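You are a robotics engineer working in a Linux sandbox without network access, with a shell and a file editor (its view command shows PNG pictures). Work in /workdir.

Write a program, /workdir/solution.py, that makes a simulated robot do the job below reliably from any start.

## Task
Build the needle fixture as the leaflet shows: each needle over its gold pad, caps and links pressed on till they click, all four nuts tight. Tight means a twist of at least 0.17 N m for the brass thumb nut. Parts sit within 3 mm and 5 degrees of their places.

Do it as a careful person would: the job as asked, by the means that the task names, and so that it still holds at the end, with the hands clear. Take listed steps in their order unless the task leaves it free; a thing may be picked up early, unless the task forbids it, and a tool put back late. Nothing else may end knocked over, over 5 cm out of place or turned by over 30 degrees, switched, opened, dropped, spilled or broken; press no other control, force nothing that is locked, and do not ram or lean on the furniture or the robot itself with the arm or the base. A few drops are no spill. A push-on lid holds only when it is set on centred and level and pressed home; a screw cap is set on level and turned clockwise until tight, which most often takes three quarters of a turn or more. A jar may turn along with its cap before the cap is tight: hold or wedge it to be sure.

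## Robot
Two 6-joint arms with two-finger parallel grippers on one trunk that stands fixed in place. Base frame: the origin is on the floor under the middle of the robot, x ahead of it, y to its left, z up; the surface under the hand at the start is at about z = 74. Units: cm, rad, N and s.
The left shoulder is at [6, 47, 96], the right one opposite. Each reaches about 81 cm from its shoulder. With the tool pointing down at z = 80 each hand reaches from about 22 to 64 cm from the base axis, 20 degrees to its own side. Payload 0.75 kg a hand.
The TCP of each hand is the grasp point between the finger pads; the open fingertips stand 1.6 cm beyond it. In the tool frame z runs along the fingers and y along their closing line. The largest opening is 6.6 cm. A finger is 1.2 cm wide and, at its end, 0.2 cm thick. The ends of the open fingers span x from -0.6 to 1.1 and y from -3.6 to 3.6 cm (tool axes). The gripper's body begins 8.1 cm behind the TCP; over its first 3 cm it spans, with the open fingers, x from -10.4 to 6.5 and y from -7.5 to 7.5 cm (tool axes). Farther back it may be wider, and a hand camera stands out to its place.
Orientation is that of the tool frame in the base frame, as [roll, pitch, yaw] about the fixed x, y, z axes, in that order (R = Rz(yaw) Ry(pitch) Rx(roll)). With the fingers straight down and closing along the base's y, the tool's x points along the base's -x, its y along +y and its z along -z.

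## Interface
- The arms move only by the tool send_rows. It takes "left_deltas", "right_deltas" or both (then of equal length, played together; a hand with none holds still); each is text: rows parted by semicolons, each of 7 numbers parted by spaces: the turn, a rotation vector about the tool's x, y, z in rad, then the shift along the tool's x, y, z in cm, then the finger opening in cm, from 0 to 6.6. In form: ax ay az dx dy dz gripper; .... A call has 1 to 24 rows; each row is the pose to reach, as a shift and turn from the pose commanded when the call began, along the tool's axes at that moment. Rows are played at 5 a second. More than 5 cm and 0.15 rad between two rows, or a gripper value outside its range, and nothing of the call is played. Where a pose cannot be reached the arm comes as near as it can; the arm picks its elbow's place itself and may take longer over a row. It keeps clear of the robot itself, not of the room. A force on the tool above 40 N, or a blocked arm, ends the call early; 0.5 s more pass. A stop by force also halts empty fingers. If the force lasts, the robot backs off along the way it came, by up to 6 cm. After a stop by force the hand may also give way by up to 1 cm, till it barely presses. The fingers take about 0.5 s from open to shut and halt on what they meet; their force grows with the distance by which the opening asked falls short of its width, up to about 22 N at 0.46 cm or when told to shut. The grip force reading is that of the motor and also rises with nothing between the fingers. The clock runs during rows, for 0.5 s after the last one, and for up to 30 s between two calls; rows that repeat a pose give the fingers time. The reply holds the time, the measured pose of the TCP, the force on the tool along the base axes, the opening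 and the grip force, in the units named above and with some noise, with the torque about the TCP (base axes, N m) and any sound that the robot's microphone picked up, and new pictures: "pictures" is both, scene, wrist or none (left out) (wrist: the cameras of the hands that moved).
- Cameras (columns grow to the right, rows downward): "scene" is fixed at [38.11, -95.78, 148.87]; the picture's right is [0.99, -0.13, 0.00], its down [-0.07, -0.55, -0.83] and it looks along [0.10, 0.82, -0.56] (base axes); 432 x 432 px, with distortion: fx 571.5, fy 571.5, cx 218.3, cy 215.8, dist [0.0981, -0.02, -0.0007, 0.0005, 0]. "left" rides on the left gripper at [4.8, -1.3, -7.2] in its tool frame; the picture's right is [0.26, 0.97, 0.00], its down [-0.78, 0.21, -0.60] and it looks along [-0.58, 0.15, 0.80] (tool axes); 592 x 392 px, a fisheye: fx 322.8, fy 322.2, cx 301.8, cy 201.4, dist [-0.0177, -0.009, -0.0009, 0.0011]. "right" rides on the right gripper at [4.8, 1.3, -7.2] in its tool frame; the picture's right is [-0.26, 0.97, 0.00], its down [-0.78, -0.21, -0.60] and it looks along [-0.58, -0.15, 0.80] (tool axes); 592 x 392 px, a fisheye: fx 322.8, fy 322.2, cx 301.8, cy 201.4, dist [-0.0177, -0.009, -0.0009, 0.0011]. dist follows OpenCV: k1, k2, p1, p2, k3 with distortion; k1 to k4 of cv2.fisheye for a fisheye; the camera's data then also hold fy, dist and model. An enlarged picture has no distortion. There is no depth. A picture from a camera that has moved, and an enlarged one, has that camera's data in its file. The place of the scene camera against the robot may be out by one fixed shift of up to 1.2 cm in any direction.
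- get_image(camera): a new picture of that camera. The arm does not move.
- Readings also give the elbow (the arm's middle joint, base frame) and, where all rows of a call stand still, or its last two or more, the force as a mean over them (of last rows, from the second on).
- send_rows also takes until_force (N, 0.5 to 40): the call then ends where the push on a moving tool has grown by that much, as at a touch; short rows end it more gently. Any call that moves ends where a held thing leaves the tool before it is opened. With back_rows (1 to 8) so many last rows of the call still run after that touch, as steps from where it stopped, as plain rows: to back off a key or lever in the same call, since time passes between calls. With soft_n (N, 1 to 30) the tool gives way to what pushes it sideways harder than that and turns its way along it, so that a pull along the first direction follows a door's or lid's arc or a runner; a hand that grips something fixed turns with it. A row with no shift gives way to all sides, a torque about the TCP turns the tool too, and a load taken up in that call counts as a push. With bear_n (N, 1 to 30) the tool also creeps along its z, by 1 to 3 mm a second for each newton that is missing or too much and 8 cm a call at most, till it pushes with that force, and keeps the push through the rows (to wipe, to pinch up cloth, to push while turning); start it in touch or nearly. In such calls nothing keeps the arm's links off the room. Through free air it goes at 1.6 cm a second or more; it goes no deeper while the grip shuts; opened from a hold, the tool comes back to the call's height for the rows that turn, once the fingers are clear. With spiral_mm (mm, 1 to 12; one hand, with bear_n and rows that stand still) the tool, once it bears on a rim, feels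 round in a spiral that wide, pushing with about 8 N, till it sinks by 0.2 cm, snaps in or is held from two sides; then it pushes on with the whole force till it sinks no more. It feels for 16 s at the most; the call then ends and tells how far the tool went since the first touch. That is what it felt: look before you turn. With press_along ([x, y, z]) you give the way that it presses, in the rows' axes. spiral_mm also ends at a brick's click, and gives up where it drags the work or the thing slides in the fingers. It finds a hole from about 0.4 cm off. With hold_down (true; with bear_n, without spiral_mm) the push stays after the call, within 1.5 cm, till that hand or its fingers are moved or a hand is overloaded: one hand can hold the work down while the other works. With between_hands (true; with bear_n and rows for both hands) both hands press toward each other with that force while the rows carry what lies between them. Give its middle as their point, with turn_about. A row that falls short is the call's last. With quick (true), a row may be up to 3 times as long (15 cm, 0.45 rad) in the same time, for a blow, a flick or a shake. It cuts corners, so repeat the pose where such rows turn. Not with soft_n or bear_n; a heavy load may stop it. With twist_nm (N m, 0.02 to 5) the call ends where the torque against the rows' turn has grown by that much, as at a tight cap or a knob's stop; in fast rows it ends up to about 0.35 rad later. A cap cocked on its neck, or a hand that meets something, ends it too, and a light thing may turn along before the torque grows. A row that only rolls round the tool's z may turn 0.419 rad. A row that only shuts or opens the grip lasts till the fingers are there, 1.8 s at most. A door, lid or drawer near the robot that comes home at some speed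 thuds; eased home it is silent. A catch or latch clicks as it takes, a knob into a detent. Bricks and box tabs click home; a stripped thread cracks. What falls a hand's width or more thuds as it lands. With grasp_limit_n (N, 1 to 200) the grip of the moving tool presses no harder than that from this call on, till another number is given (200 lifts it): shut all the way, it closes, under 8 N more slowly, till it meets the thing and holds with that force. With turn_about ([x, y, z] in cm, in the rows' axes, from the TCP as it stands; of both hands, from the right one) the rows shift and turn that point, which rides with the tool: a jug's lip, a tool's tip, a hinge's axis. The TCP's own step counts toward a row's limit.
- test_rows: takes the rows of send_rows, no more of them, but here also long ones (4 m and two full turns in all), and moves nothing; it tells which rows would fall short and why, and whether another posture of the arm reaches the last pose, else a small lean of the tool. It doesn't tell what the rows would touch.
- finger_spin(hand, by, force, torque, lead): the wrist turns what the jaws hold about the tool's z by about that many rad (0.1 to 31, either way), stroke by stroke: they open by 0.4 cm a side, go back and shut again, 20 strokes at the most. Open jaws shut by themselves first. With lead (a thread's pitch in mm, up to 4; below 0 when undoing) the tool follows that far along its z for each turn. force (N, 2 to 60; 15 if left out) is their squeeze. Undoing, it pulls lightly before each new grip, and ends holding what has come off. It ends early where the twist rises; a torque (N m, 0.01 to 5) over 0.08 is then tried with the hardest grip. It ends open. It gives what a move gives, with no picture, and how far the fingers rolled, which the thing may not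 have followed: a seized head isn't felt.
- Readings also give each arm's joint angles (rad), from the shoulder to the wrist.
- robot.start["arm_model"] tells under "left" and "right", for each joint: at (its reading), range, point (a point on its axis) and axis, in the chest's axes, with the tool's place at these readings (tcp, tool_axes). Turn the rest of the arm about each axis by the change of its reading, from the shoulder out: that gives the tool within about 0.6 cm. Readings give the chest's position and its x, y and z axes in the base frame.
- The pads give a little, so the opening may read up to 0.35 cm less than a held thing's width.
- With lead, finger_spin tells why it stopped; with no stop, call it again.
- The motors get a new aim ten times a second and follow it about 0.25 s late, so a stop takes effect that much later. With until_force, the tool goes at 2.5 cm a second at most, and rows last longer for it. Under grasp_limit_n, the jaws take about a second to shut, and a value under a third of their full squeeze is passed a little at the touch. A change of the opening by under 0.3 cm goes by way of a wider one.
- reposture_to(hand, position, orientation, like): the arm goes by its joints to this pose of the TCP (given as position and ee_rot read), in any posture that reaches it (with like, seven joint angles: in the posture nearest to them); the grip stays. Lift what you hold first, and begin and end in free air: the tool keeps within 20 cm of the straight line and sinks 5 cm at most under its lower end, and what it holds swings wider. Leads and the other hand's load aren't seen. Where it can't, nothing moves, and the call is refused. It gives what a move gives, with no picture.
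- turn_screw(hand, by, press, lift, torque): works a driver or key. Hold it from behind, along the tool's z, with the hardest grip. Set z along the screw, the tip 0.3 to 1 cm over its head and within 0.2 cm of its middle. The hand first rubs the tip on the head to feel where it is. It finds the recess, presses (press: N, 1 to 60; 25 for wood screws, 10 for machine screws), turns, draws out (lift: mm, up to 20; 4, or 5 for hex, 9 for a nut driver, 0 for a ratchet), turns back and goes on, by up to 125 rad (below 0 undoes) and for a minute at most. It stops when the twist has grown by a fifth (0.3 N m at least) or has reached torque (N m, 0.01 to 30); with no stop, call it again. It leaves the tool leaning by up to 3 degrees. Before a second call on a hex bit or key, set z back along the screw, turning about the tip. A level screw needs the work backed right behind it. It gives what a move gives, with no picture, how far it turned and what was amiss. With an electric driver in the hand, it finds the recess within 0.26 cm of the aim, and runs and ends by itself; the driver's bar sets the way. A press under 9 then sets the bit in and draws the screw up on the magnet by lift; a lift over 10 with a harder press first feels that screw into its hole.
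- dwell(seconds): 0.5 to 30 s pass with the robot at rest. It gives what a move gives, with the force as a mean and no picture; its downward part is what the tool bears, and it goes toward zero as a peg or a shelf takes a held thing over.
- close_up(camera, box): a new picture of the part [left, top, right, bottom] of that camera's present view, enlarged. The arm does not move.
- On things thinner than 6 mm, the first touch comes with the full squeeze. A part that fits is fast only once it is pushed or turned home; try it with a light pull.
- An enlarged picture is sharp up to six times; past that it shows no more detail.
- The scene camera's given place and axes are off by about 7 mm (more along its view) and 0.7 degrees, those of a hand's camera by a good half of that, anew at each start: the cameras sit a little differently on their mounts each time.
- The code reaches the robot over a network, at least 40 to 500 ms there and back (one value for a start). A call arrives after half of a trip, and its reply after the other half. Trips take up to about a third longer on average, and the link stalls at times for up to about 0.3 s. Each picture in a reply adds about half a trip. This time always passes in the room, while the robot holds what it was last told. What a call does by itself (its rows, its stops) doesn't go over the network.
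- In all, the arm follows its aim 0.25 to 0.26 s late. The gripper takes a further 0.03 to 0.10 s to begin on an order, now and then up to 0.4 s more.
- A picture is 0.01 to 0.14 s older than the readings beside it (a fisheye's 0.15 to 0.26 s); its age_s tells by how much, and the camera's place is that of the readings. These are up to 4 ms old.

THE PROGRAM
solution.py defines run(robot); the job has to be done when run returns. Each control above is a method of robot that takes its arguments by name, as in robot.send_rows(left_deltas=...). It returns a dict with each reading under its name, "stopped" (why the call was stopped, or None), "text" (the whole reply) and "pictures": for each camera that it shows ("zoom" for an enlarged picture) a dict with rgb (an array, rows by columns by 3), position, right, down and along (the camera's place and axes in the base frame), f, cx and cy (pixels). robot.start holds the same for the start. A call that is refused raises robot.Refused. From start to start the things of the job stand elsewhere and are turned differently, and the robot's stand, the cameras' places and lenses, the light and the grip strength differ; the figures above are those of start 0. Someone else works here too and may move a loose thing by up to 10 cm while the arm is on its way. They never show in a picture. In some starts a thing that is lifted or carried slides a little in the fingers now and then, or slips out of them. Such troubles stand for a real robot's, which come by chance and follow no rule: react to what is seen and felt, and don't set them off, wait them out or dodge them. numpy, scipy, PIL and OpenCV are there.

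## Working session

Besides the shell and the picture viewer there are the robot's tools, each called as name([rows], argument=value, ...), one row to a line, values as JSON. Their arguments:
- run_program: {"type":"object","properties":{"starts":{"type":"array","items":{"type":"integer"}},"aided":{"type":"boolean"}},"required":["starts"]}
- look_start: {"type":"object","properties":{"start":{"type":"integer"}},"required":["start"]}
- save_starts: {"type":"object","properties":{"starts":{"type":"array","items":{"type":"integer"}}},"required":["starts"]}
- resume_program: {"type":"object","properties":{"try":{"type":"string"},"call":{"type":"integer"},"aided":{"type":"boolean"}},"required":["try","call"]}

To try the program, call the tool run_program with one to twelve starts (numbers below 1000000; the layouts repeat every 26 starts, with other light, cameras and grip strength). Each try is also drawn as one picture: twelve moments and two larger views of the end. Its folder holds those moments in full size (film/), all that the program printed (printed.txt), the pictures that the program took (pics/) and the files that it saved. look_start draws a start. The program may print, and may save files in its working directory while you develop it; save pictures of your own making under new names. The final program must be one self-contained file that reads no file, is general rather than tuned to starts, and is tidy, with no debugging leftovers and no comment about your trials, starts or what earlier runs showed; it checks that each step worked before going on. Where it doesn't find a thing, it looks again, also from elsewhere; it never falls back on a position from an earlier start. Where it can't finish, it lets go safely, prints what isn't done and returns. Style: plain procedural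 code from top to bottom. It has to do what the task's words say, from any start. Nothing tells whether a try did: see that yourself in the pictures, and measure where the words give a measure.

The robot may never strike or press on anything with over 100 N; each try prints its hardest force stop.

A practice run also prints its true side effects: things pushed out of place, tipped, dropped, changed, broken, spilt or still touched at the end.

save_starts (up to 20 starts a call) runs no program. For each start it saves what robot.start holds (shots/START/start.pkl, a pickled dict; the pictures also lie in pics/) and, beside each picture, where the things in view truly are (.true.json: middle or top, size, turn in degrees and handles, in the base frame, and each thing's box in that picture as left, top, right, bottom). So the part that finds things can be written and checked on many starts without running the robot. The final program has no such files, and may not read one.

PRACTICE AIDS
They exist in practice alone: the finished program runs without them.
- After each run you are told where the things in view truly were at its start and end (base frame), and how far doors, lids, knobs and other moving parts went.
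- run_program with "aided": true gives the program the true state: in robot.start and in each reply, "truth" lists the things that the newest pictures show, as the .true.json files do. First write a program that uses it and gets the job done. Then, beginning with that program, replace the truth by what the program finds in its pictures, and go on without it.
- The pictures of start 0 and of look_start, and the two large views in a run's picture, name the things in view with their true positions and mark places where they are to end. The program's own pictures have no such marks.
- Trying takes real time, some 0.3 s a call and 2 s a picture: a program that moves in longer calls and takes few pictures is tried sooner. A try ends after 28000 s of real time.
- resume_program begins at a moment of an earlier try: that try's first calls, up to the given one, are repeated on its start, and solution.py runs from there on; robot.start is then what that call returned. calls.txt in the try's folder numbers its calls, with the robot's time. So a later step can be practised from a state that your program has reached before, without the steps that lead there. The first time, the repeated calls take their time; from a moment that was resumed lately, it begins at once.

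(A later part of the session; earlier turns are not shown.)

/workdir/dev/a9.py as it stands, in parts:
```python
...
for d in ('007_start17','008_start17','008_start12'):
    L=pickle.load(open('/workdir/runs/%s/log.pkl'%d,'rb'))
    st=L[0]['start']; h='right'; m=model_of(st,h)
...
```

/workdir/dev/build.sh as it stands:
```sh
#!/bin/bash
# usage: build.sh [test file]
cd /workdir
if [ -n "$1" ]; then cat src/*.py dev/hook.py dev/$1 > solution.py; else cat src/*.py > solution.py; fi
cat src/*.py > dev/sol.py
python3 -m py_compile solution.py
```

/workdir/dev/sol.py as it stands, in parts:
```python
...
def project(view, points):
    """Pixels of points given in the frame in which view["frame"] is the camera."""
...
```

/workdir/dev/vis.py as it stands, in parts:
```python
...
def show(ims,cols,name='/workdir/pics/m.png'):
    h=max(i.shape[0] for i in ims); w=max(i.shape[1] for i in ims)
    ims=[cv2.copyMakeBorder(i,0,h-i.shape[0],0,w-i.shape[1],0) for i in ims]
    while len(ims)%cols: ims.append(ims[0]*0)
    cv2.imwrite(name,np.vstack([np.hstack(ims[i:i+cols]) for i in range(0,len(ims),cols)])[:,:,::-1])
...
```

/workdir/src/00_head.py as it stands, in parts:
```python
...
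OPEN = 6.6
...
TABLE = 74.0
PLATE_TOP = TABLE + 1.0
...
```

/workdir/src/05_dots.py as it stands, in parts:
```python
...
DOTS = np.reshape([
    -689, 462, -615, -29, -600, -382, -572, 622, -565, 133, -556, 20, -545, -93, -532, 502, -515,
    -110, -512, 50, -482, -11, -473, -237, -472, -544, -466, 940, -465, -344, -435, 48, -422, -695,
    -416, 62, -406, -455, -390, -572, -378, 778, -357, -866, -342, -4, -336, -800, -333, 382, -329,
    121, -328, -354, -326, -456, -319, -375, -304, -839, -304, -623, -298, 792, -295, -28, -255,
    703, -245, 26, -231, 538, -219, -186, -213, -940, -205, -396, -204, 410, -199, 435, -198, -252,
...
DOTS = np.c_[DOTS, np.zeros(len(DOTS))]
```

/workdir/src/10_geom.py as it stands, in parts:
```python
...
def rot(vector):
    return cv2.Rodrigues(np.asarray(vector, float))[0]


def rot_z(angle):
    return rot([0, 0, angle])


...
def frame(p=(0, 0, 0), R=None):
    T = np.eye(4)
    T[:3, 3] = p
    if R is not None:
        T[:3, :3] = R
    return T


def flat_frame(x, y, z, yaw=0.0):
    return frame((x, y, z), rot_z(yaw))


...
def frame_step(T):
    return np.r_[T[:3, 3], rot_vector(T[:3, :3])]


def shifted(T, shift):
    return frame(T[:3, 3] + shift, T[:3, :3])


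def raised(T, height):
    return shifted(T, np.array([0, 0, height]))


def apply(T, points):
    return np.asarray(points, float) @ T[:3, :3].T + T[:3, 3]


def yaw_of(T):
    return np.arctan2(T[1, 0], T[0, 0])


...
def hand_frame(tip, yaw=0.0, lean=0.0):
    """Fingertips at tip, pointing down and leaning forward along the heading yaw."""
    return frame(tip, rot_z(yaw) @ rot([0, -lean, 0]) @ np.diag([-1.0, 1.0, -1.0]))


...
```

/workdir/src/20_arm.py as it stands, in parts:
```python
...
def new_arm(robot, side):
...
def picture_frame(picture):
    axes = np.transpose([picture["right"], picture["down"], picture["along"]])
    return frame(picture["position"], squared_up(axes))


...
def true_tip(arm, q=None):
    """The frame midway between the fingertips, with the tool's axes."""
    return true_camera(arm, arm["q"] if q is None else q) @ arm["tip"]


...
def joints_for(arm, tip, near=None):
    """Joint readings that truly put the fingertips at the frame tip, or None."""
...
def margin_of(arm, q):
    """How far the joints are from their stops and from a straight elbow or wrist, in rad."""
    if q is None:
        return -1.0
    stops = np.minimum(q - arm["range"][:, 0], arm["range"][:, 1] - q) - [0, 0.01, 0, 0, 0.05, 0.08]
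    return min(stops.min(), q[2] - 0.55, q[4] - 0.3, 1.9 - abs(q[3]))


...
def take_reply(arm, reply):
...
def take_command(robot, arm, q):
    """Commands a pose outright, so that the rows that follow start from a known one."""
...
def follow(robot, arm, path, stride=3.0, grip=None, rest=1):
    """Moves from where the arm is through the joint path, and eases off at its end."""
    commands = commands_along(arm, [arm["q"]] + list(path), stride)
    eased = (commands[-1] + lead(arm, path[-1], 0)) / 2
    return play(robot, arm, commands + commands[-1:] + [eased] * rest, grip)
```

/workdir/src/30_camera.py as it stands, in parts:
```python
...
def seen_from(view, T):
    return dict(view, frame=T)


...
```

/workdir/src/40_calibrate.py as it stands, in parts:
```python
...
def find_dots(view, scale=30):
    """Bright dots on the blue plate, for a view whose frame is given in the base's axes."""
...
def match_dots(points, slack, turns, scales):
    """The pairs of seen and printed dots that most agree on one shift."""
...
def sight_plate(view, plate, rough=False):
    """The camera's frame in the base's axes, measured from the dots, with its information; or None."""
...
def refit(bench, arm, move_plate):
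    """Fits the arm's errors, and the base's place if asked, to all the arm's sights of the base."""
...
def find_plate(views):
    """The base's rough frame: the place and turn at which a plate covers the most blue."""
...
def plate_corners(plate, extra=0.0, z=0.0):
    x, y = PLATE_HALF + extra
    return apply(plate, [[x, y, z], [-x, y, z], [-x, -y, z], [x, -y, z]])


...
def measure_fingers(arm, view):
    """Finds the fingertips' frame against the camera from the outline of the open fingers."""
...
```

View /workdir/start0/pics/000_scene.png

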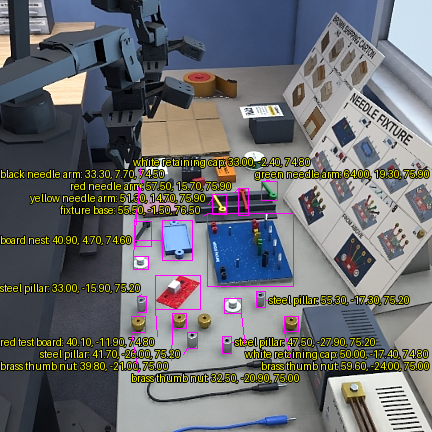

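View /workdir/start0/pics/000_right.png

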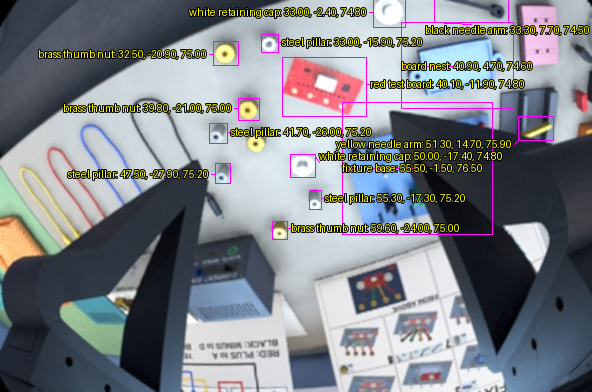

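```bash
cd /workdir; cat dev/vis.py; python3 -c "
import json,glob
for f in sorted(glob.glob('shots/0/pics/*.true.json'))[:1]:
    d=json.load(open(f)); print(f); print(json.dumps(d)[:5000])
"; ls shots/0 shots/0/pics
```

```text
import numpy as np, cv2, pickle
from scipy.spatial.transform import Rotation as Rot
from scipy.optimize import least_squares
from scipy.spatial import cKDTree
np.set_printoptions(precision=3, suppress=True, linewidth=170)
def cam_of(pic):
    C=np.array([pic["right"], pic["down"], pic["along"]], float).T
    U,_,V=np.linalg.svd(C)
    return np.array(pic["position"], float), U@V
def proj(pic, c, C, P):
    X=(np.atleast_2d(P)-c)@C
    if pic.get("model")=="fisheye":
        r = np.hypot(X[:, 0], X[:, 1])+1e-9; th = np.arctan2(r, X[:, 2]); k = pic["dist"]
        d = th * (1 + k[0]*th**2 + k[1]*th**4 + k[2]*th**6 + k[3]*th**8) / r
        return np.c_[pic["cx"] + pic["f"]*X[:, 0]*d, pic["cy"] + pic["fy"]*X[:, 1]*d]
    x=X[:,:2]/X[:,2:]
    if pic.get("model")=="radial":
        k=pic["dist"]; r2=(x**2).sum(1,keepdims=True)
        x=x*(1+k[0]*r2+k[1]*r2**2)+np.c_[2*k[2]*x[:,0]*x[:,1]+k[3]*(r2[:,0]+2*x[:,0]**2),k[2]*(r2[:,0]+2*x[:,1]**2)+2*k[3]*x[:,0]*x[:,1]]
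    return x*pic["f"]+[pic["cx"],pic["cy"]]
def rays(pic, C, uv):
    uv=np.atleast_2d(uv).astype(float)
    x=(uv-[pic["cx"],pic["cy"]])/[pic["f"],pic.get("fy",pic["f"])]
    if pic.get("model")=="fisheye":
        d=np.hypot(x[:,0],x[:,1])+1e-9; th=d.copy(); k=pic["dist"]
        for _ in range(8): th=d/(1 + k[0]*th**2 + k[1]*th**4 + k[2]*th**6 + k[3]*th**8)
        v=np.c_[x*(np.sin(th)/d)[:,None],np.cos(th)]
    else:
        v=np.c_[x,np.ones(len(x))]; v/=np.linalg.norm(v,axis=1,keepdims=True)
    return v@C.T
def on_plane(pic,c,C,uv,z):
    d=rays(pic,C,uv); return c+d*((z-c[2])/d[:,2:])
def ortho(pic,c,C,x0,x1,y0,y1,z,s):
    xs=np.arange(x1,x0,-1/s); ys=np.arange(y1,y0,-1/s)
    X,Y=np.meshgrid(xs,ys,indexing='ij')
    uv=proj(pic,c,C,np.c_[X.ravel(),Y.ravel(),np.full(X.size,z)]).astype(np.float32)
    return cv2.remap(pic["rgb"],uv[:,0].reshape(X.shape),uv[:,1].reshape(X.shape),cv2.INTER_CUBIC)
def show(ims,cols,name='/workdir/pics/m.png'):
    h=max(i.shape[0] for i in ims); w=max(i.shape[1] for i in ims)
    ims=[cv2.copyMakeBorder(i,0,h-i.shape[0],0,w-i.shape[1],0) for i in ims]
    while len(ims)%cols: ims.append(ims[0]*0)
    cv2.imwrite(name,np.vstack([np.hstack(ims[i:i+cols]) for i in range(0,len(ims),cols)])[:,:,::-1])
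def find_dots(pic,c,C,s=30):
    """camera given in the plate frame; returns plate xy and pixel of bright dots"""
    o=ortho(pic,c,C,-8.5,8.5,-11,11,0,s).astype(np.float32)
    g=o[:,:,0]*0.6+o[:,:,1]*0.4
    d=cv2.GaussianBlur(g,(0,0),1.5)-cv2.GaussianBlur(g,(0,0),3.5)
    bg=cv2.medianBlur(o.astype(np.uint8),15).astype(np.float32)
    ring=np.zeros((13,13),np.uint8); cv2.circle(ring,(6,6),6,1,1)
    gs=cv2.GaussianBlur(g,(0,0),1.2)
    peak=gs-cv2.dilate(gs,ring)
    m=(d==cv2.dilate(d,np.ones((5,5))))&(d>4)&(peak>8)&(bg[:,:,2]>bg[:,:,0]+15)
    m[:3]=0;m[-3:]=0;m[:,:3]=0;m[:,-3:]=0
    i,j=np.nonzero(m)
    di=(d[i+1,j]-d[i-1,j])/(2*(2*d[i,j]-d[i+1,j]-d[i-1,j])+1e-6); dj=(d[i,j+1]-d[i,j-1])/(2*(2*d[i,j]-d[i,j+1]-d[i,j-1])+1e-6)
    P=np.c_[8.5-(i+di)/s,11-(j+dj)/s,np.zeros(len(i))]
    return P,proj(pic,c,C,P)
def refine(pic,c,C,P,uv):
    f=lambda x:(proj(pic,c+x[:3],Rot.from_rotvec(x[3:]).as_matrix()@C,P)-uv).ravel()
    r=least_squares(f,np.zeros(6),loss='soft_l1',f_scale=0.5)
    return c+r.x[:3],Rot.from_rotvec(r.x[3:]).as_matrix()@C,r.fun.reshape(-1,2)
def vote(P,M,rad=2.0):
    best=(0,None)
    for a in np.radians(np.arange(-4,4.1,1)):
      for sc in (0.96,1,1.04):
        R=sc*np.array([[np.cos(a),-np.sin(a)],[np.sin(a),np.cos(a)]]); m=P[:,:2].mean(0)
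        Q=(P[:,:2]-m)@R.T+m
        D=(M[None,:,:2]-Q[:,None]).reshape(-1,2); ok=np.nonzero(np.abs(D).max(1)<rad)[0]
        t=cKDTree(D[ok]); n=t.query_ball_point(D[ok],0.13,return_length=True); k=n.argmax()
        if n[k]>best[0]:
            idx=ok[t.query_ball_point(D[ok[k]],0.16)]; best=(n[k],(idx//len(M),idx%len(M)))
    return best
def locate(pic,c,C,M):
    P,uv=find_dots(pic,c,C)
    if len(P)<6: return None
    n,(i,j)=vote(P,M)
    if n<6: return None
    f=lambda x:np.r_[(proj(pic,c+x[:3],Rot.from_rotvec(x[3:]).as_matrix()@C,M[j])-uv[i]).ravel(),x[:3]*1,x[3:]*20]
    x=least_squares(f,np.zeros(6),loss='soft_l1').x; c=c+x[:3]; C=Rot.from_rotvec(x[3:]).as_matrix()@C
    for tol in (0.25,0.15,0.1):
        P,uv=find_dots(pic,c,C)
        d,j=cKDTree(M).query(P); ok=d<tol
        if ok.sum()<6: return None
        c,C,res=refine(pic,c,C,M[j[ok]],uv[ok])
    return c,C,j[ok],uv[ok],res,P[~ok]
def seg(a,b,step=0.15,trim=0.08):
    a=np.array(a,float);b=np.array(b,float);l=np.linalg.norm(b-a); n=max(2,int(l/step))
    t=np.linspace(trim/l,1-trim/l,n)[:,None]
    return np.c_[a+(b-a)*t,np.tile((b-a)/l,(n,1))]
def circ(x,y,z,r,n=32,a0=0,a1=2*np.pi):
    a=a0+(a1-a0)*(np.arange(n)+.5)/n
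    return np.c_[x+r*np.cos(a),y+r*np.sin(a),np.full(n,z),-np.sin(a),np.cos(a),0*a]
def sides(x,y,z0,z1,r,eye,n=10):
    d=np.hypot(eye[0]-x,eye[1]-y); a=np.arctan2(eye[1]-y,eye[0]-x); b=np.arccos(min(1,r/d)); out=[]
    for s in (-1,1):
        z=np.linspace(z0,z1,n); out.append(np.c_[np.full(n,x+r*np.cos(a+s*b)),np.full(n,y+r*np.sin(a+s*b)),z,0*z,0*z,1+0*z])
    return np.concatenate(out)
def near_arc(x,y,z,r,eye,n=12,far=False):
    a=np.arctan2(eye[1]-y,eye[0]-x)+(np.pi if far else 0)
    return circ(x,y,z,r,n,a-1.35,a+1.35)
def edge_hits(pic,c,C,E,reach):
    uv=proj(pic,c,C,E[:,:3]); t=proj(pic,c,C,E[:,:3]+0.01*E[:,3:6])-uv; t/=np.linalg.norm(t,axis=1,keepdims=True)+1e-12
    n=np.c_[-t[:,1],t[:,0]]; s=np.arange(-reach-3,reach+3.1,0.5)
    if 'f32' not in pic: pic['f32']=cv2.GaussianBlur(pic['rgb'].astype(np.float32),(0,0),0.8)
    prof=0
    for k in (-2,0,2):
        q=(uv[:,None]+k*t[:,None]+s[None,:,None]*n[:,None]).astype(np.float32)
        prof=prof+cv2.remap(pic['f32'],q[...,0],q[...,1],cv2.INTER_LINEAR,borderMode=cv2.BORDER_REPLICATE)/3
    g=np.linalg.norm(prof[:,4:]-prof[:,:-4],axis=2); s=s[2:-2]
    pk=(g[:,1:-1]>=g[:,2:])&(g[:,1:-1]>g[:,:-2])
    k=(g[:,1:-1]*pk*np.exp(-0.5*(s[1:-1]/reach)**2)).argmax(1)+1; i=np.arange(len(k))
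    off=s[k]+0.25*(g[i,k+1]-g[i,k-1])/(2*g[i,k]-g[i,k+1]-g[i,k-1]+1e-6)
    h,w=pic['rgb'].shape[:2]
    ok=pk[i,k-1]&(g[i,k]>8)&(uv.min(1)>3)&(uv[:,0]<w-4)&(uv[:,1]<h-4)
    return uv+off[:,None]*n,n,ok
def fit_model(views,model,x0,reaches=(8,5,3,2,2),sig=None):
    x0=np.array(x0,float); x=x0.copy()
    for reach in reaches:
        hits=[edge_hits(p,c,C,model(x,c),reach) for p,c,C in views]
        def f(x):
            r=np.concatenate([((proj(p,c,C,model(x,c)[ok,:3])-uv[ok])*n[ok]).sum(1) for (p,c,C),(uv,n,ok) in zip(views,hits)])
            return np.r_[r,(x-x0)/(sig if sig is not None else 10)]
        r=least_squares(f,x,loss='cauchy',f_scale=max(0.4,reach/5),max_nfev=10); x=r.x
    return x,np.median(abs(r.fun)),len(r.fun)
def draw(pic,c,C,E,scale=1,box=None,col=(255,0,255)):
    im=pic['rgb']; uv=proj(pic,c,C,E[:,:3])
    if box is not None:
        im=cv2.getRectSubPix(im,(box[2],box[2]),(float(box[0]),float(box[1]))); uv=uv-np.array(box[:2])+(box[2]-1)/2
    im=cv2.resize(im,None,fx=scale,fy=scale,interpolation=cv2.INTER_CUBIC)
    for u,v in (uv+.5)*scale-.5:
        if abs(u)<5000 and abs(v)<5000: cv2.circle(im,(int(u*16),int(v*16)),12,col,-1,cv2.LINE_AA,4)
    return im
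def plot(series,w=800,h=200,title=''):
    im=np.full((h,w,3),255,np.uint8); cols=[(255,0,0),(0,150,0),(0,0,255),(200,150,0),(200,0,200),(0,170,170),(0,0,0)]
    lo=min(np.nanmin(s) for s in series); hi=max(np.nanmax(s) for s in series)+1e-9
    Y=lambda v:(h-10-(v-lo)/(hi-lo)*(h-25))
    if lo<0<hi: cv2.line(im,(0,int(Y(0))),(w,int(Y(0))),(200,200,200),1)
    for s,c in zip(series,cols):
        pts=np.c_[np.linspace(5,w-5,len(s)),Y(np.array(s))].astype(np.int32)
        cv2.polylines(im,[pts],False,c,1,cv2.LINE_AA)
    cv2.putText(im,'%s  [%.3g, %.3g]'%(title,lo,hi),(5,12),0,0.45,(0,0,0)); cv2.rectangle(im,(0,0),(w-1,h-1),(0,0,0))
    return im
def scatter(sets,w=300,h=300,title='',lim=None):
    im=np.full((h,w,3),255,np.uint8); cols=[(255,0,0),(0,150,0),(0,0,255),(200,150,0),(200,0,200),(0,170,170),(0,0,0)]
    a=np.concatenate(sets); lx,ly=lim if lim else abs(a).max(0)*1.05
    for v in np.arange(-100,101,5):
        cv2.line(im,(int(w/2+v/lx*w/2),0),(int(w/2+v/lx*w/2),h),(225,)*3 if v else (150,)*3); cv2.line(im,(0,int(h/2-v/ly*h/2)),(w,int(h/2-v/ly*h/2)),(225,)*3 if v else (150,)*3)
    for s,c in zip(sets,cols):
        for x,y in s: cv2.circle(im,(int(w/2+x/lx*w/2),int(h/2-y/ly*h/2)),2,c,-1)
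    cv2.putText(im,'%s %.1f %.1f'%(title,lx,ly),(5,12),0,0.45,(0,0,0)); cv2.rectangle(im,(0,0),(w-1,h-1),(0,0,0))
    return im
shots/0/pics/000_left.true.json
{"time_s": 0.0, "things": [{"name": "fixture base", "centre": [55.5, -1.5, 76.5], "size": [20.0, 15.0, 5.1], "yaw": -90.0, "tilt": 0, "foot_top_z": [74.0, 79.1], "box": [47, 74, 197, 221]}, {"name": "board nest", "centre": [40.9, 4.7, 74.6], "size": [13.1, 5.7, 1.2], "yaw": -87.0, "tilt": 0, "foot_top_z": [74.0, 75.2], "box": [107, 8, 233, 92]}, {"name": "red test board", "centre": [40.1, -11.9, 74.8], "size": [8.6, 4.8, 1.7], "yaw": -126.0, "tilt": 0, "foot_top_z": [74.0, 75.7], "box": [18, -17, 103, 87]}, {"name": "steel pillar", "centre": [41.7, -26.0, 75.2], "size": [1.6, 1.6, 2.4], "yaw": -49.0, "tilt": 0, "foot_top_z": [74.0, 76.4], "box": [-21, 42, 2, 66]}, {"name": "red needle arm", "centre": [57.5, 15.7, 75.9], "size": [1.8, 9.0, 2.1], "yaw": -1.0, "tilt": 0, "foot_top_z": [74.9, 77.0], "box": [204, 187, 277, 216]}, {"name": "steel pillar", "centre": [33.0, -15.9, 75.2], "size": [1.6, 1.6, 2.4], "yaw": 176.0, "tilt": 0, "foot_top_z": [74.0, 76.4], "box": [17, -29, 51, 5]}, {"name": "yellow needle arm", "centre": [51.3, 14.7, 75.9], "size": [1.8, 7.9, 2.1], "yaw": -168.0, "tilt": 0, "foot_top_z": [74.9, 77.0], "box": [205, 147, 276, 167]}, {"name": "steel pillar", "centre": [47.5, -27.9, 75.2], "size": [1.6, 1.6, 2.4], "yaw": -116.0, "tilt": 0, "foot_top_z": [74.0, 76.4], "box": [-23, 80, -4, 101]}, {"name": "green needle arm", "centre": [64.0, 19.3, 75.9], "size": [1.8, 7.9, 2.1], "yaw": -169.0, "tilt": 0, "foot_top_z": [74.9, 77.0], "box": [233, 237, 290, 251]}, {"name": "steel pillar", "centre": [55.3, -17.3, 75.2], "size": [1.6, 1.6, 2.4], "yaw": 155.0, "tilt": 0, "foot_top_z": [74.0, 76.4]}, {"name":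 "black needle arm", "centre": [33.3, 7.7, 74.5], "size": [1.8, 9.0, 2.1], "yaw": -18.0, "tilt": 9, "foot_top_z": [72.7, 76.2], "box": [154, -45, 252, 19]}, {"name": "white retaining cap", "centre": [33.0, -2.4, 74.8], "size": [3.2, 3.2, 1.7], "yaw": -99.0, "tilt": 0, "foot_top_z": [74.0, 75.7], "box": [103, -41, 142, -2]}, {"name": "white retaining cap", "centre": [50.0, -17.4, 74.8], "size": [3.2, 3.2, 1.7], "yaw": -72.0, "tilt": 0, "foot_top_z": [74.0, 75.7], "box": [20, 91, 43, 120]}, {"name": "brass thumb nut", "centre": [59.6, -24.0, 75.0], "size": [2.4, 2.4, 2.0], "yaw": -5.0, "tilt": 0, "foot_top_z": [74.0, 76.0]}, {"name": "brass thumb nut", "centre": [39.8, -21.0, 75.0], "size": [2.4, 2.4, 2.0], "yaw": -9.0, "tilt": 0, "foot_top_z": [74.0, 76.0], "box": [-4, 24, 23, 56]}, {"name": "brass thumb nut", "centre": [32.5, -20.9, 75.0], "size": [2.4, 2.4, 2.0], "yaw": 22.0, "tilt": 0, "foot_top_z": [74.0, 76.0], "box": [-5, -32, 30, 9]}]}
shots/0:
pics
start.pkl

shots/0/pics:
000_left.json
000_left.png
000_left.true.json
000_right.json
000_right.png
000_right.true.json
000_scene.json
000_scene.png
000_scene.true.json
```

```bash
cd /workdir; cat > src/45_start.py <<'EOF'


# ---------------------------------------------------------------- getting about

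def heading_to(arm, point):
    offset = np.asarray(point)[:2] - arm["points"][1, :2]
    return np.arctan2(offset[1], offset[0])


def reach_to(arm, point):
    return np.linalg.norm(np.asarray(point)[:2] - arm["points"][1, :2])


def reachable(arm, tip, least=0.0):
    q = joints_for(arm, tip)
    return q if margin_of(arm, q) > least else None


def viewpoint(arm, target, distance, ahead, lean=0.0, turn=0.0, roll=0.0):
    """The fingertips' frame from which the camera sees target so far off, at an angle ahead of the fingers."""
    hand = hand_frame((0, 0, 0), heading_to(arm, target) + turn, lean) @ frame(R=rot([roll, 0, 0]))
    camera = inv(arm["tip"])[:3, 3]
    way = np.array([-np.sin(ahead), -camera[1] / 10, np.cos(ahead)])
    return shifted(hand, target - hand[:3, :3] @ (camera + distance * way))


def travel(robot, arm, q, stride=4.0):
    """Goes to the joint angles q without sinking below the lower end of the way."""
    ends = [true_tip(arm), true_tip(arm, q)]
    path = [q]
    if np.linalg.norm(ends[0][:3, 3] - ends[1][:3, 3]) > 8:
        middle = (arm["q"] + q) / 2
        tip = true_tip(arm, middle)
        short = (ends[0][2, 3] + ends[1][2, 3]) / 2 - tip[2, 3]
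        lifted = joints_for(arm, raised(tip, short), middle) if short > 0.3 else None
        path = [lifted, q] if margin_of(arm, lifted) > 0 else path
    return follow(robot, arm, path, stride)


def home_joints(arm):
    place = np.array([28, 38 * arm["sign"], 98])
    return joints_for(arm, hand_frame(place, heading_to(arm, place)))


def view_from(robot, arm, target, distance, ahead, lean=0.0, turn=0.0, roll=0.0, floor=TABLE + 11):
    """Takes the camera to a viewpoint, leaning further if it is out of reach."""
    for more in np.radians([0, 8, 16, 24, 32, 40]):
        tip = viewpoint(arm, target, distance, ahead, lean + more, turn, roll)
        q = reachable(arm, tip, 0.02) if tip[2, 3] >= floor else None
        if q is not None:
            travel(robot, arm, q)
            return True
    return False


# ---------------------------------------------------------------- finding the base, and each arm's errors

def start_view(robot, arm):
    picture = robot.start["pictures"][arm["side"]]
    return dict(picture, frame=picture_frame(picture), tip=arm["tip"], width=OPEN,
                smooth=cv2.GaussianBlur(picture["rgb"].astype(np.float32), (0, 0), 0.8))


def add_sight(bench, arm, view, rough=False):
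    sight = sight_plate(view, bench["plate"], rough)
    if sight is not None:
        arm["sights"].append(dict(sight, plate=bench["plate"]))
    return sight


def locate_base(robot, bench, arm, guess):
    """Finds the base near guess by its colour and then by its dots."""
    for distance, lean, turn in ((36, 0.0, 0.0), (32, 0.3, -0.4), (40, 0.2, 0.4)):
        if not view_from(robot, arm, guess, distance, 0.55, lean, turn):
            continue
        plate = find_plate([look(robot, arm)])
        if plate is None:
            continue
        guess = plate[:3, 3]
        view = look(robot, arm, plate_corners(plate))
        for turn in np.radians([0, 15, -15, 180, 90, -90]):
            sight = sight_plate(view, plate @ frame(R=rot_z(turn)), rough=True)
            if sight is not None:
                seen = view["frame"] @ inv(sight["frame"])
                bench["plate"] = flat_frame(seen[0, 3], seen[1, 3], PLATE_TOP, yaw_of(seen))
                arm["sights"].append(dict(sight, plate=bench["plate"]))
                refit(bench, arm, True)
                return True
    return False


def calibrate(robot, bench, arm, move_plate):
    """Looks at the base from several sides and fits the arm's errors to what is seen."""
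    good = 0
    for pose in CALIBRATION_VIEWS:
        if good >= 7 or not view_from(robot, arm, bench["plate"][:3, 3], *pose):
            continue
        view = look(robot, arm, plate_corners(bench["plate"], -1.0))
        if add_sight(bench, arm, view, rough=len(arm["sights"]) < 3) or add_sight(bench, arm, view, rough=True):
            good += 1
            refit(bench, arm, move_plate)
    return good >= 4
EOF
cat >> src/00_head.py <<'EOF'
# Distance, angle ahead of the fingers, lean, turn and roll of the views that measure an arm.
CALIBRATION_VIEWS = [(34, 0.55, 0.1, 0.0, 0.0), (28, 0.5, 0.15, -0.6, 0.2), (25, 0.3, 0.5, -0.3, -0.2),
                     (30, 0.15, 0.6, 0.2, 0.1), (26, 0.5, 0.1, 0.5, -0.2), (38, 0.75, -0.1, 0.2, 0.0),
                     (25, 0.6, 0.0, -0.1, 0.0), (30, 0.4, 0.3, 0.4, 0.0), (30, 0.4, 0.3, -0.4, 0.0),
                     (34, 0.3, 0.5, 0.0, 0.0)]
EOF
cat > dev/hook.py <<'EOF'


import pickle, time
np.set_printoptions(precision=3, suppress=True, linewidth=160)
LOG = []
TAG = [""]
TRUTH = {}
class Spy:
    def __init__(self, robot):
        self._r = robot; self.start = robot.start; self.Refused = robot.Refused; self.last = None; self.calls = 0
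    def __getattr__(self, name):
        f = getattr(self._r, name)
        def g(**k):
            r = f(**k); self.last = r; self.calls += 1
            return r
        return g
_look = look
def look(robot, arm, *a, **k):
    view = _look(robot, arm, *a, **k)
    rec = {x: y for x, y in view.items() if x not in ("smooth", "rgb")}
    rec.update(jpg=cv2.imencode(".jpg", view["rgb"][:, :, ::-1], [cv2.IMWRITE_JPEG_QUALITY, 93])[1], side=arm["side"], tag=TAG[0], n=len(LOG))
    if isinstance(robot, Spy):
        rec.update(truth=robot.last.get("truth"), call=robot.calls)
    view["n"] = len(LOG)
    LOG.append(rec)
    return view
def dump(**k):
    pickle.dump(dict(views=LOG, **k), open("log.pkl", "wb"))
def bare(arm):
    return {k: v for k, v in arm.items() if k != "reply"}
EOF
cat > dev/e10.py <<'EOF'

def run(robot):
    robot = Spy(robot)
    arms = {s: new_arm(robot, s) for s in ("left", "right")}
    bench = {}
    try:
        body(robot, arms, bench)
    finally:
        dump(arms={s: bare(a) for s, a in arms.items()}, bench=bench, truth=robot.start.get("truth"))

def body(robot, arms, bench):
    t0 = time.process_time()
    views = []
    for arm in arms.values():
        take_reply(arm, robot.start)
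        v = start_view(robot, arm)
        print(measure_fingers(arm, v), frame_step(arm["mount"] @ arm["tip"]))
        views.append(dict(v, tip=arm["tip"]))
    plate = find_plate(views)
    for arm in arms.values():
        take_command(robot, arm, home_joints(arm))
    R, L = arms["right"], arms["left"]
    TAG[0] = "base"
    print("located", locate_base(robot, bench, R, plate[:3, 3]), frame_step(bench["plate"]))
    print("cal", calibrate(robot, bench, R, True), frame_step(bench["plate"]), [s["count"] for s in R["sights"]], time.process_time() - t0)
    travel(robot, R, home_joints(R))
    print("cal", calibrate(robot, bench, L, False), [s["count"] for s in L["sights"]], time.process_time() - t0)
    things = {}
    def note(truth):
        for t in truth or []:
            things[(t["name"], round(t["centre"][0]), round(t["centre"][1]))] = t
    truth = robot.start["truth"]
    print(type(truth), list(truth)[:1] if isinstance(truth, list) else truth.keys())
    def flat(truth):
        if truth is None: return []
        if isinstance(truth, dict):
            return truth["things"] if "things" in truth else sum((flat(v) for v in truth.values()), [])
        return truth
    note(flat(truth))
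    for arm in (L, R):
        TAG[0] = "survey"
        P = bench["plate"][:3, 3]
        for dx, dy in ((0, 20), (-16, 16), (-16, 0)) if arm is L else ((-16, -6), (-16, -24), (0, -22)):
            target = np.array([P[0] + dx, P[1] + dy, TABLE])
            if view_from(robot, arm, target, 36, 0.3, 0.0):
                look(robot, arm); note(flat(robot.last.get("truth")))
                look(robot, arm, target + np.array([[11, 11, 0], [-11, 11, 0], [11, -11, 0], [-11, -11, 0]])); note(flat(robot.last.get("truth")))
        TAG[0] = "fingers"
        view = look(robot, arm, apply(true_tip(arm), [[0, 4.3, 0], [0, -4.3, 0], [0, 0, -2]]))
        print(measure_fingers(arm, view), frame_step(arm["mount"] @ arm["tip"]))
        mine = [t for t in things.values() if t["name"] != "fixture base" and (t["centre"][1] > 0) == (arm is L)]
        for t in mine:
            TAG[0] = t["name"]
            c = np.array(t["centre"]); r = max(t["size"]) / 2 + 0.6
            for lean, turn in ((0.0, 0.0), (0.6, 0.5)):
                if view_from(robot, arm, c, 18 + r, 0.2, lean, turn, floor=TABLE + 6.5):
                    look(robot, arm, c + r * np.array([[1, 0, 0], [-1, 0, 0], [0, 1, 0], [0, -1, 0]]), least=40)
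                    LOG[-1]["thing"] = t
                    follow(robot, arm, [joints_for(arm, raised(true_tip(arm), 3), arm["q"])]) if true_tip(arm)[2,3] < 84 and margin_of(arm, joints_for(arm, raised(true_tip(arm), 3), arm["q"])) > 0 else None
        travel(robot, arm, home_joints(arm))
    print(len(LOG), "views", robot.calls, "calls", time.process_time() - t0)
EOF
dev/build.sh e10.py
```

```text
(no output)
```

run_program(starts=[0,4,9], aided=true)

```text
start 0: the program crashed; ended at 28 s after 11 calls; force stops 0; side effects: none; picture: runs/012_start0/film.png
truly, at the start (base frame, cm): fixture base middle [55.5, -1.5, 76.5], turned -90.0 degrees; board nest middle [40.9, 4.7, 74.6], turned -87.0 degrees; red test board middle [40.1, -11.9, 74.8], turned -126.0 degrees; steel pillar middle [41.7, -26.0, 75.2], turned -49.0 degrees; red needle arm middle [57.5, 15.7, 75.9], turned -1.0 degrees; steel pillar middle [33.0, -15.9, 75.2], turned 176.0 degrees; yellow needle arm middle [51.3, 14.7, 75.9], turned -168.0 degrees; steel pillar middle [47.5, -27.9, 75.2], turned -116.0 degrees; green needle arm middle [64.0, 19.3, 75.9], turned -169.0 degrees; steel pillar middle [55.3, -17.3, 75.2], turned 155.0 degrees; black needle arm middle [33.3, 7.7, 74.5], turned -18.0 degrees; white retaining cap middle [33.0, -2.4, 74.8], turned -99.0 degrees; white retaining cap middle [50.0, -17.4, 74.8], turned -72.0 degrees; brass thumb nut middle [59.6, -24.0, 75.0], turned -5.0 degrees; brass thumb nut middle [39.8, -21.0, 75.0], turned -9.0 degrees; brass thumb nut middle [32.5, -20.9, 75.0], turned 22.0 degrees
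truly, at the end (base frame, cm): fixture base middle [55.5, -1.5, 76.5], turned -90.0 degrees; board nest middle [40.9, 4.7, 74.6], turned -87.0 degrees; red test board middle [40.1, -11.9, 74.8], turned -126.0 degrees; steel pillar middle [41.7, -26.0, 75.2], turned -49.0 degrees; red needle arm middle [57.5, 15.7, 75.9], turned -1.0 degrees; steel pillar middle [33.0, -15.9, 75.2], turned 176.0 degrees; yellow needle arm middle [51.3, 14.7, 75.9], turned -168.0 degrees; steel pillar middle [47.5, -27.9, 75.2], turned -116.0 degrees; green needle arm middle [64.0, 19.3, 75.9], turned -169.0 degrees; steel pillar middle [55.3, -17.3, 75.2], turned 155.0 degrees; black needle arm middle [33.3, 7.7, 74.5], turned -18.0 degrees; white retaining cap middle [33.0, -2.4, 74.8], turned -99.0 degrees; white retaining cap middle [50.0, -17.4, 74.8], turned -72.0 degrees; brass thumb nut middle [59.6, -24.0, 75.0], turned -5.0 degrees; brass thumb nut middle [39.8, -21.0, 75.0], turned -9.0 degrees; brass thumb nut middle [32.5, -20.9, 75.0], turned 22.0 degrees
True [ 0.751 -0.111  1.887  0.003  0.    -0.002]
True [ 0.204 -0.265  2.307  0.001 -0.001 -0.004]
Traceback (most recent call last):
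  File "solution.py", line 742, in run
    body(robot, arms, bench)
    ~~~~^^^^^^^^^^^^^^^^^^^^
  File "solution.py", line 759, in body
    print("located", locate_base(robot, bench, R, plate[:3, 3]), frame_step(bench["plate"]))
                                                                            ~~~~~^^^^^^^^^
KeyError: 'plate'

start 4: the program crashed; ended at 27 s after 11 calls; force stops 0; side effects: none; picture: runs/012_start4/film.png
truly, at the start (base frame, cm): fixture base middle [55.5, -1.5, 76.5], turned -90.0 degrees; board nest middle [41.5, 3.7, 74.6], turned -87.0 degrees; red test board middle [41.0, -9.0, 74.8], turned -94.0 degrees; steel pillar middle [32.2, 8.5, 75.2], turned -148.0 degrees; red needle arm middle [57.1, 16.8, 75.9], turned -49.0 degrees; steel pillar middle [46.5, -16.2, 75.2], turned 48.0 degrees; yellow needle arm middle [42.6, 8.9, 75.0], turned -28.0 degrees; steel pillar middle [31.0, -15.5, 75.2], turned 2.0 degrees; green needle arm middle [59.9, 25.3, 74.5], turned -179.0 degrees; steel pillar middle [63.2, -24.6, 75.2], turned -156.0 degrees; black needle arm middle [63.8, 19.5, 76.1], turned 175.0 degrees; white retaining cap middle [33.6, -6.7, 74.8], turned -108.0 degrees; white retaining cap middle [34.2, -26.5, 74.8], turned -6.0 degrees; brass thumb nut middle [39.5, -25.3, 75.0], turned -156.0 degrees; brass thumb nut middle [51.5, -25.0, 75.0], turned 9.0 degrees; brass thumb nut middle [41.9, -18.9, 75.0], turned -84.0 degrees
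truly, at the end (base frame, cm): fixture base middle [55.5, -1.5, 76.5], turned -90.0 degrees; board nest middle [41.5, 3.7, 74.6], turned -87.0 degrees; red test board middle [41.0, -9.0, 74.8], turned -94.0 degrees; steel pillar middle [32.2, 8.5, 75.2], turned -148.0 degrees; red needle arm middle [57.1, 16.8, 75.9], turned -49.0 degrees; steel pillar middle [46.5, -16.2, 75.2], turned 48.0 degrees; yellow needle arm middle [42.6, 8.9, 75.0], turned -28.0 degrees; steel pillar middle [31.0, -15.5, 75.2], turned 2.0 degrees; green needle arm middle [59.9, 25.3, 74.5], turned -179.0 degrees; steel pillar middle [63.2, -24.6, 75.2], turned -156.0 degrees; black needle arm middle [63.8, 19.5, 76.1], turned 175.0 degrees; white retaining cap middle [33.6, -6.7, 74.8], turned -108.0 degrees; white retaining cap middle [34.2, -26.5, 74.8], turned -6.0 degrees; brass thumb nut middle [39.5, -25.3, 75.0], turned -156.0 degrees; brass thumb nut middle [51.5, -25.0, 75.0], turned 9.0 degrees; brass thumb nut middle [41.9, -18.9, 75.0], turned -84.0 degrees
True [ 0.627  0.21   1.897  0.     0.002 -0.004]
True [ 0.073 -0.858  1.834  0.001 -0.     0.001]
Traceback (most recent call last):
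  File "solution.py", line 742, in run
    body(robot, arms, bench)
    ~~~~^^^^^^^^^^^^^^^^^^^^
  File "solution.py", line 759, in body
    print("located", locate_base(robot, bench, R, plate[:3, 3]), frame_step(bench["plate"]))
                                                                            ~~~~~^^^^^^^^^
KeyError: 'plate'

start 9: the program crashed; ended at 27 s after 11 calls; force stops 0; side effects: none; picture: runs/012_start9/film.png
truly, at the start (base frame, cm): fixture base middle [55.5, 8.5, 76.5], turned -90.0 degrees; board nest middle [39.5, 15.7, 74.6], turned -97.0 degrees; red test board middle [42.9, 1.9, 74.8], turned -95.0 degrees; steel pillar middle [59.6, -10.8, 75.2], turned -71.0 degrees; red needle arm middle [52.9, 34.2, 74.5], turned -83.0 degrees; steel pillar middle [31.3, 12.9, 75.2], turned 99.0 degrees; yellow needle arm middle [64.9, 34.4, 74.5], turned 2.0 degrees; steel pillar middle [44.8, -7.0, 75.2], turned 12.0 degrees; green needle arm middle [58.7, 22.9, 75.2], turned 131.0 degrees; steel pillar middle [65.0, -4.4, 75.2], turned -87.0 degrees; black needle arm middle [52.2, 26.3, 75.9], turned 0.0 degrees; white retaining cap middle [32.5, 20.9, 74.8], turned 2.0 degrees; white retaining cap middle [34.3, -5.9, 74.8], turned -162.0 degrees; brass thumb nut middle [54.0, -8.1, 75.0], turned -163.0 degrees; brass thumb nut middle [36.6, -12.2, 75.0], turned -19.0 degrees; brass thumb nut middle [40.5, -16.8, 75.0], turned 3.0 degrees
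truly, at the end (base frame, cm): fixture base middle [55.5, 8.5, 76.5], turned -90.0 degrees; board nest middle [39.5, 15.7, 74.6], turned -97.0 degrees; red test board middle [42.9, 1.9, 74.8], turned -95.0 degrees; steel pillar middle [59.6, -10.8, 75.2], turned -71.0 degrees; red needle arm middle [52.9, 34.2, 74.5], turned -83.0 degrees; steel pillar middle [31.3, 12.9, 75.2], turned 99.0 degrees; yellow needle arm middle [64.9, 34.4, 74.5], turned 2.0 degrees; steel pillar middle [44.8, -7.0, 75.2], turned 12.0 degrees; green needle arm middle [58.7, 22.9, 75.2], turned 131.0 degrees; steel pillar middle [65.0, -4.4, 75.2], turned -87.0 degrees; black needle arm middle [52.2, 26.3, 75.9], turned 0.0 degrees; white retaining cap middle [32.5, 20.9, 74.8], turned 2.0 degrees; white retaining cap middle [34.3, -5.9, 74.8], turned -162.0 degrees; brass thumb nut middle [54.0, -8.1, 75.0], turned -163.0 degrees; brass thumb nut middle [36.6, -12.2, 75.0], turned -19.0 degrees; brass thumb nut middle [40.5, -16.8, 75.0], turned 3.0 degrees
True [ 0.413 -0.211  1.398  0.002 -0.     0.001]
True [ 0.787  0.405  1.222 -0.001 -0.001 -0.001]
Traceback (most recent call last):
  File "solution.py", line 742, in run
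    body(robot, arms, bench)
    ~~~~^^^^^^^^^^^^^^^^^^^^
  File "solution.py", line 759, in body
    print("located", locate_base(robot, bench, R, plate[:3, 3]), frame_step(bench["plate"]))
                                                                            ~~~~~^^^^^^^^^
KeyError: 'plate'
```

```bash
cd /workdir; cat > dev/off.py <<'EOF'
import sys, pickle, time, glob, json
sys.path.insert(0,'/workdir/dev')
from sol import *
from vis import show, plot, scatter
np.set_printoptions(precision=3, suppress=True, linewidth=170)
def load(run):
    d=pickle.load(open(glob.glob('/workdir/runs/%s*/log.pkl'%run)[0] if not run.endswith('.pkl') and not glob.glob('/workdir/runs/%s/log.pkl'%run) else '/workdir/runs/%s/log.pkl'%run,'rb'))
    for v in d['views']:
        v['rgb']=cv2.imdecode(v['jpg'],1)[:,:,::-1].copy()
    return d
def sm(v):
    if 'smooth' not in v: v['smooth']=cv2.GaussianBlur(v['rgb'].astype(np.float32),(0,0),0.8)
    return v
def dots_on(v,P,col=(255,0,255),im=None,r=1):
    im=v['rgb'].copy() if im is None else im
    for u in project(v,np.asarray(P)[:,:3]):
        if abs(u).max()<5000: cv2.circle(im,(int(u[0]*16),int(u[1]*16)),int(r*16),col,-1,cv2.LINE_AA,4)
    return im
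def label(im,t):
    im=im.copy(); cv2.putText(im,str(t),(3,14),0,0.5,(0,0,0),3); cv2.putText(im,str(t),(3,14),0,0.5,(255,255,0),1); return im
EOF
cat > dev/t2.py <<'EOF'
from off import *
d=load('012_start0')
ims=[]
for v in d['views']:
    print(v['rgb'].shape, v['frame'][:3,3], v['f'])
    ims.append(dots_on(v,plate_corners(flat_frame(55.5,-1.5,75,0)),r=3))
show(ims,3)
EOF
cd dev; python3 t2.py
```

```text
(392, 592, 3) [ 34.87 -10.27 105.88] 322.8
(592, 592, 3) [ 34.87 -10.27 105.88] 831.3
(392, 592, 3) [29.14 -5.18 96.19] 322.8
(592, 592, 3) [29.14 -5.18 96.19] 749.9
(392, 592, 3) [ 37.2  -24.76 104.36] 322.8
(592, 592, 3) [ 37.19 -24.76 104.36] 945.1
```

View /workdir/pics/m.png

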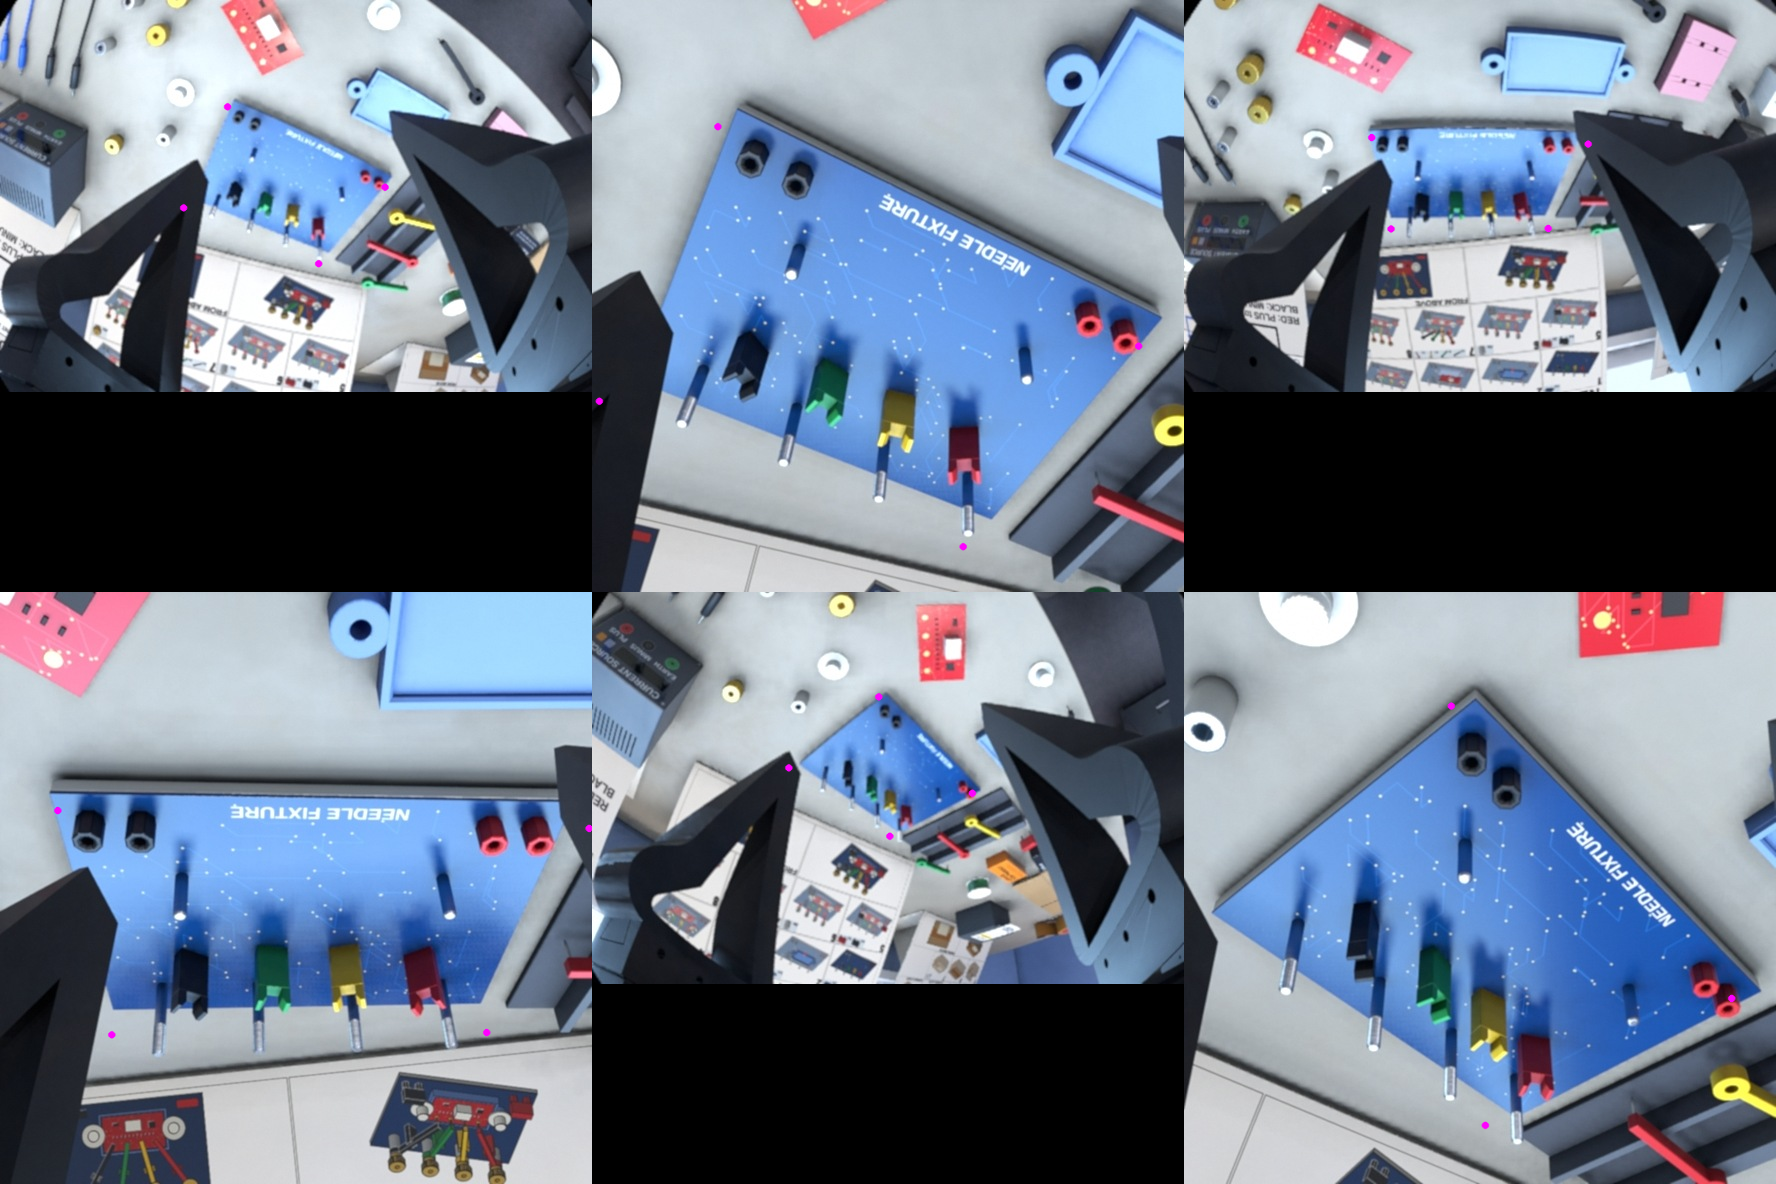

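```bash
cd /workdir/dev; cat > t2.py <<'EOF'
from off import *
d=load('012_start0')
print(DOTS.shape, DOTS[:3], DOTS.min(0), DOTS.max(0))
for k in (0,2,4):
    v=d['views'][k]; z=d['views'][k+1]
    pl=find_plate([v]); print(frame_step(pl))
    T=inv(pl)@z['frame']
    pts,px=find_dots(seen_from(z,T)); print(len(pts))
    t=time.time()
    i,j=match_dots(pts,3.0,np.radians(np.arange(-9,9.1,1.5)),(0.92,0.96,1,1.04,1.08)); print(len(i),time.time()-t)
    print(sight_plate(z,pl,True))
EOF
python3 t2.py; tail -4 ../src/05_dots.py
```

```text
(126, 3) [[-6.89  4.62  0.  ]
 [-6.15 -0.29  0.  ]
 [-6.   -3.82  0.  ]] [-6.89 -9.4   0.  ] [6.74 9.41 0.  ]
[53.5 -1.5 75.   0.   0.   0. ]
120
98 0.603806734085083
None
[54.  -2.5 75.   0.   0.   0. ]
104
76 0.5213096141815186
None
[54.  -1.5 75.   0.   0.   0. ]
122
86 0.5817914009094238
None
    -20, 569, -638, 574, -299, 591, 306, 596, 551, 599, 448, 605, -529, 619, 388, 622, 548, 648,
    592, 652, 801, 674, 941,
], (-1, 2)) / 100
DOTS = np.c_[DOTS, np.zeros(len(DOTS))]
```

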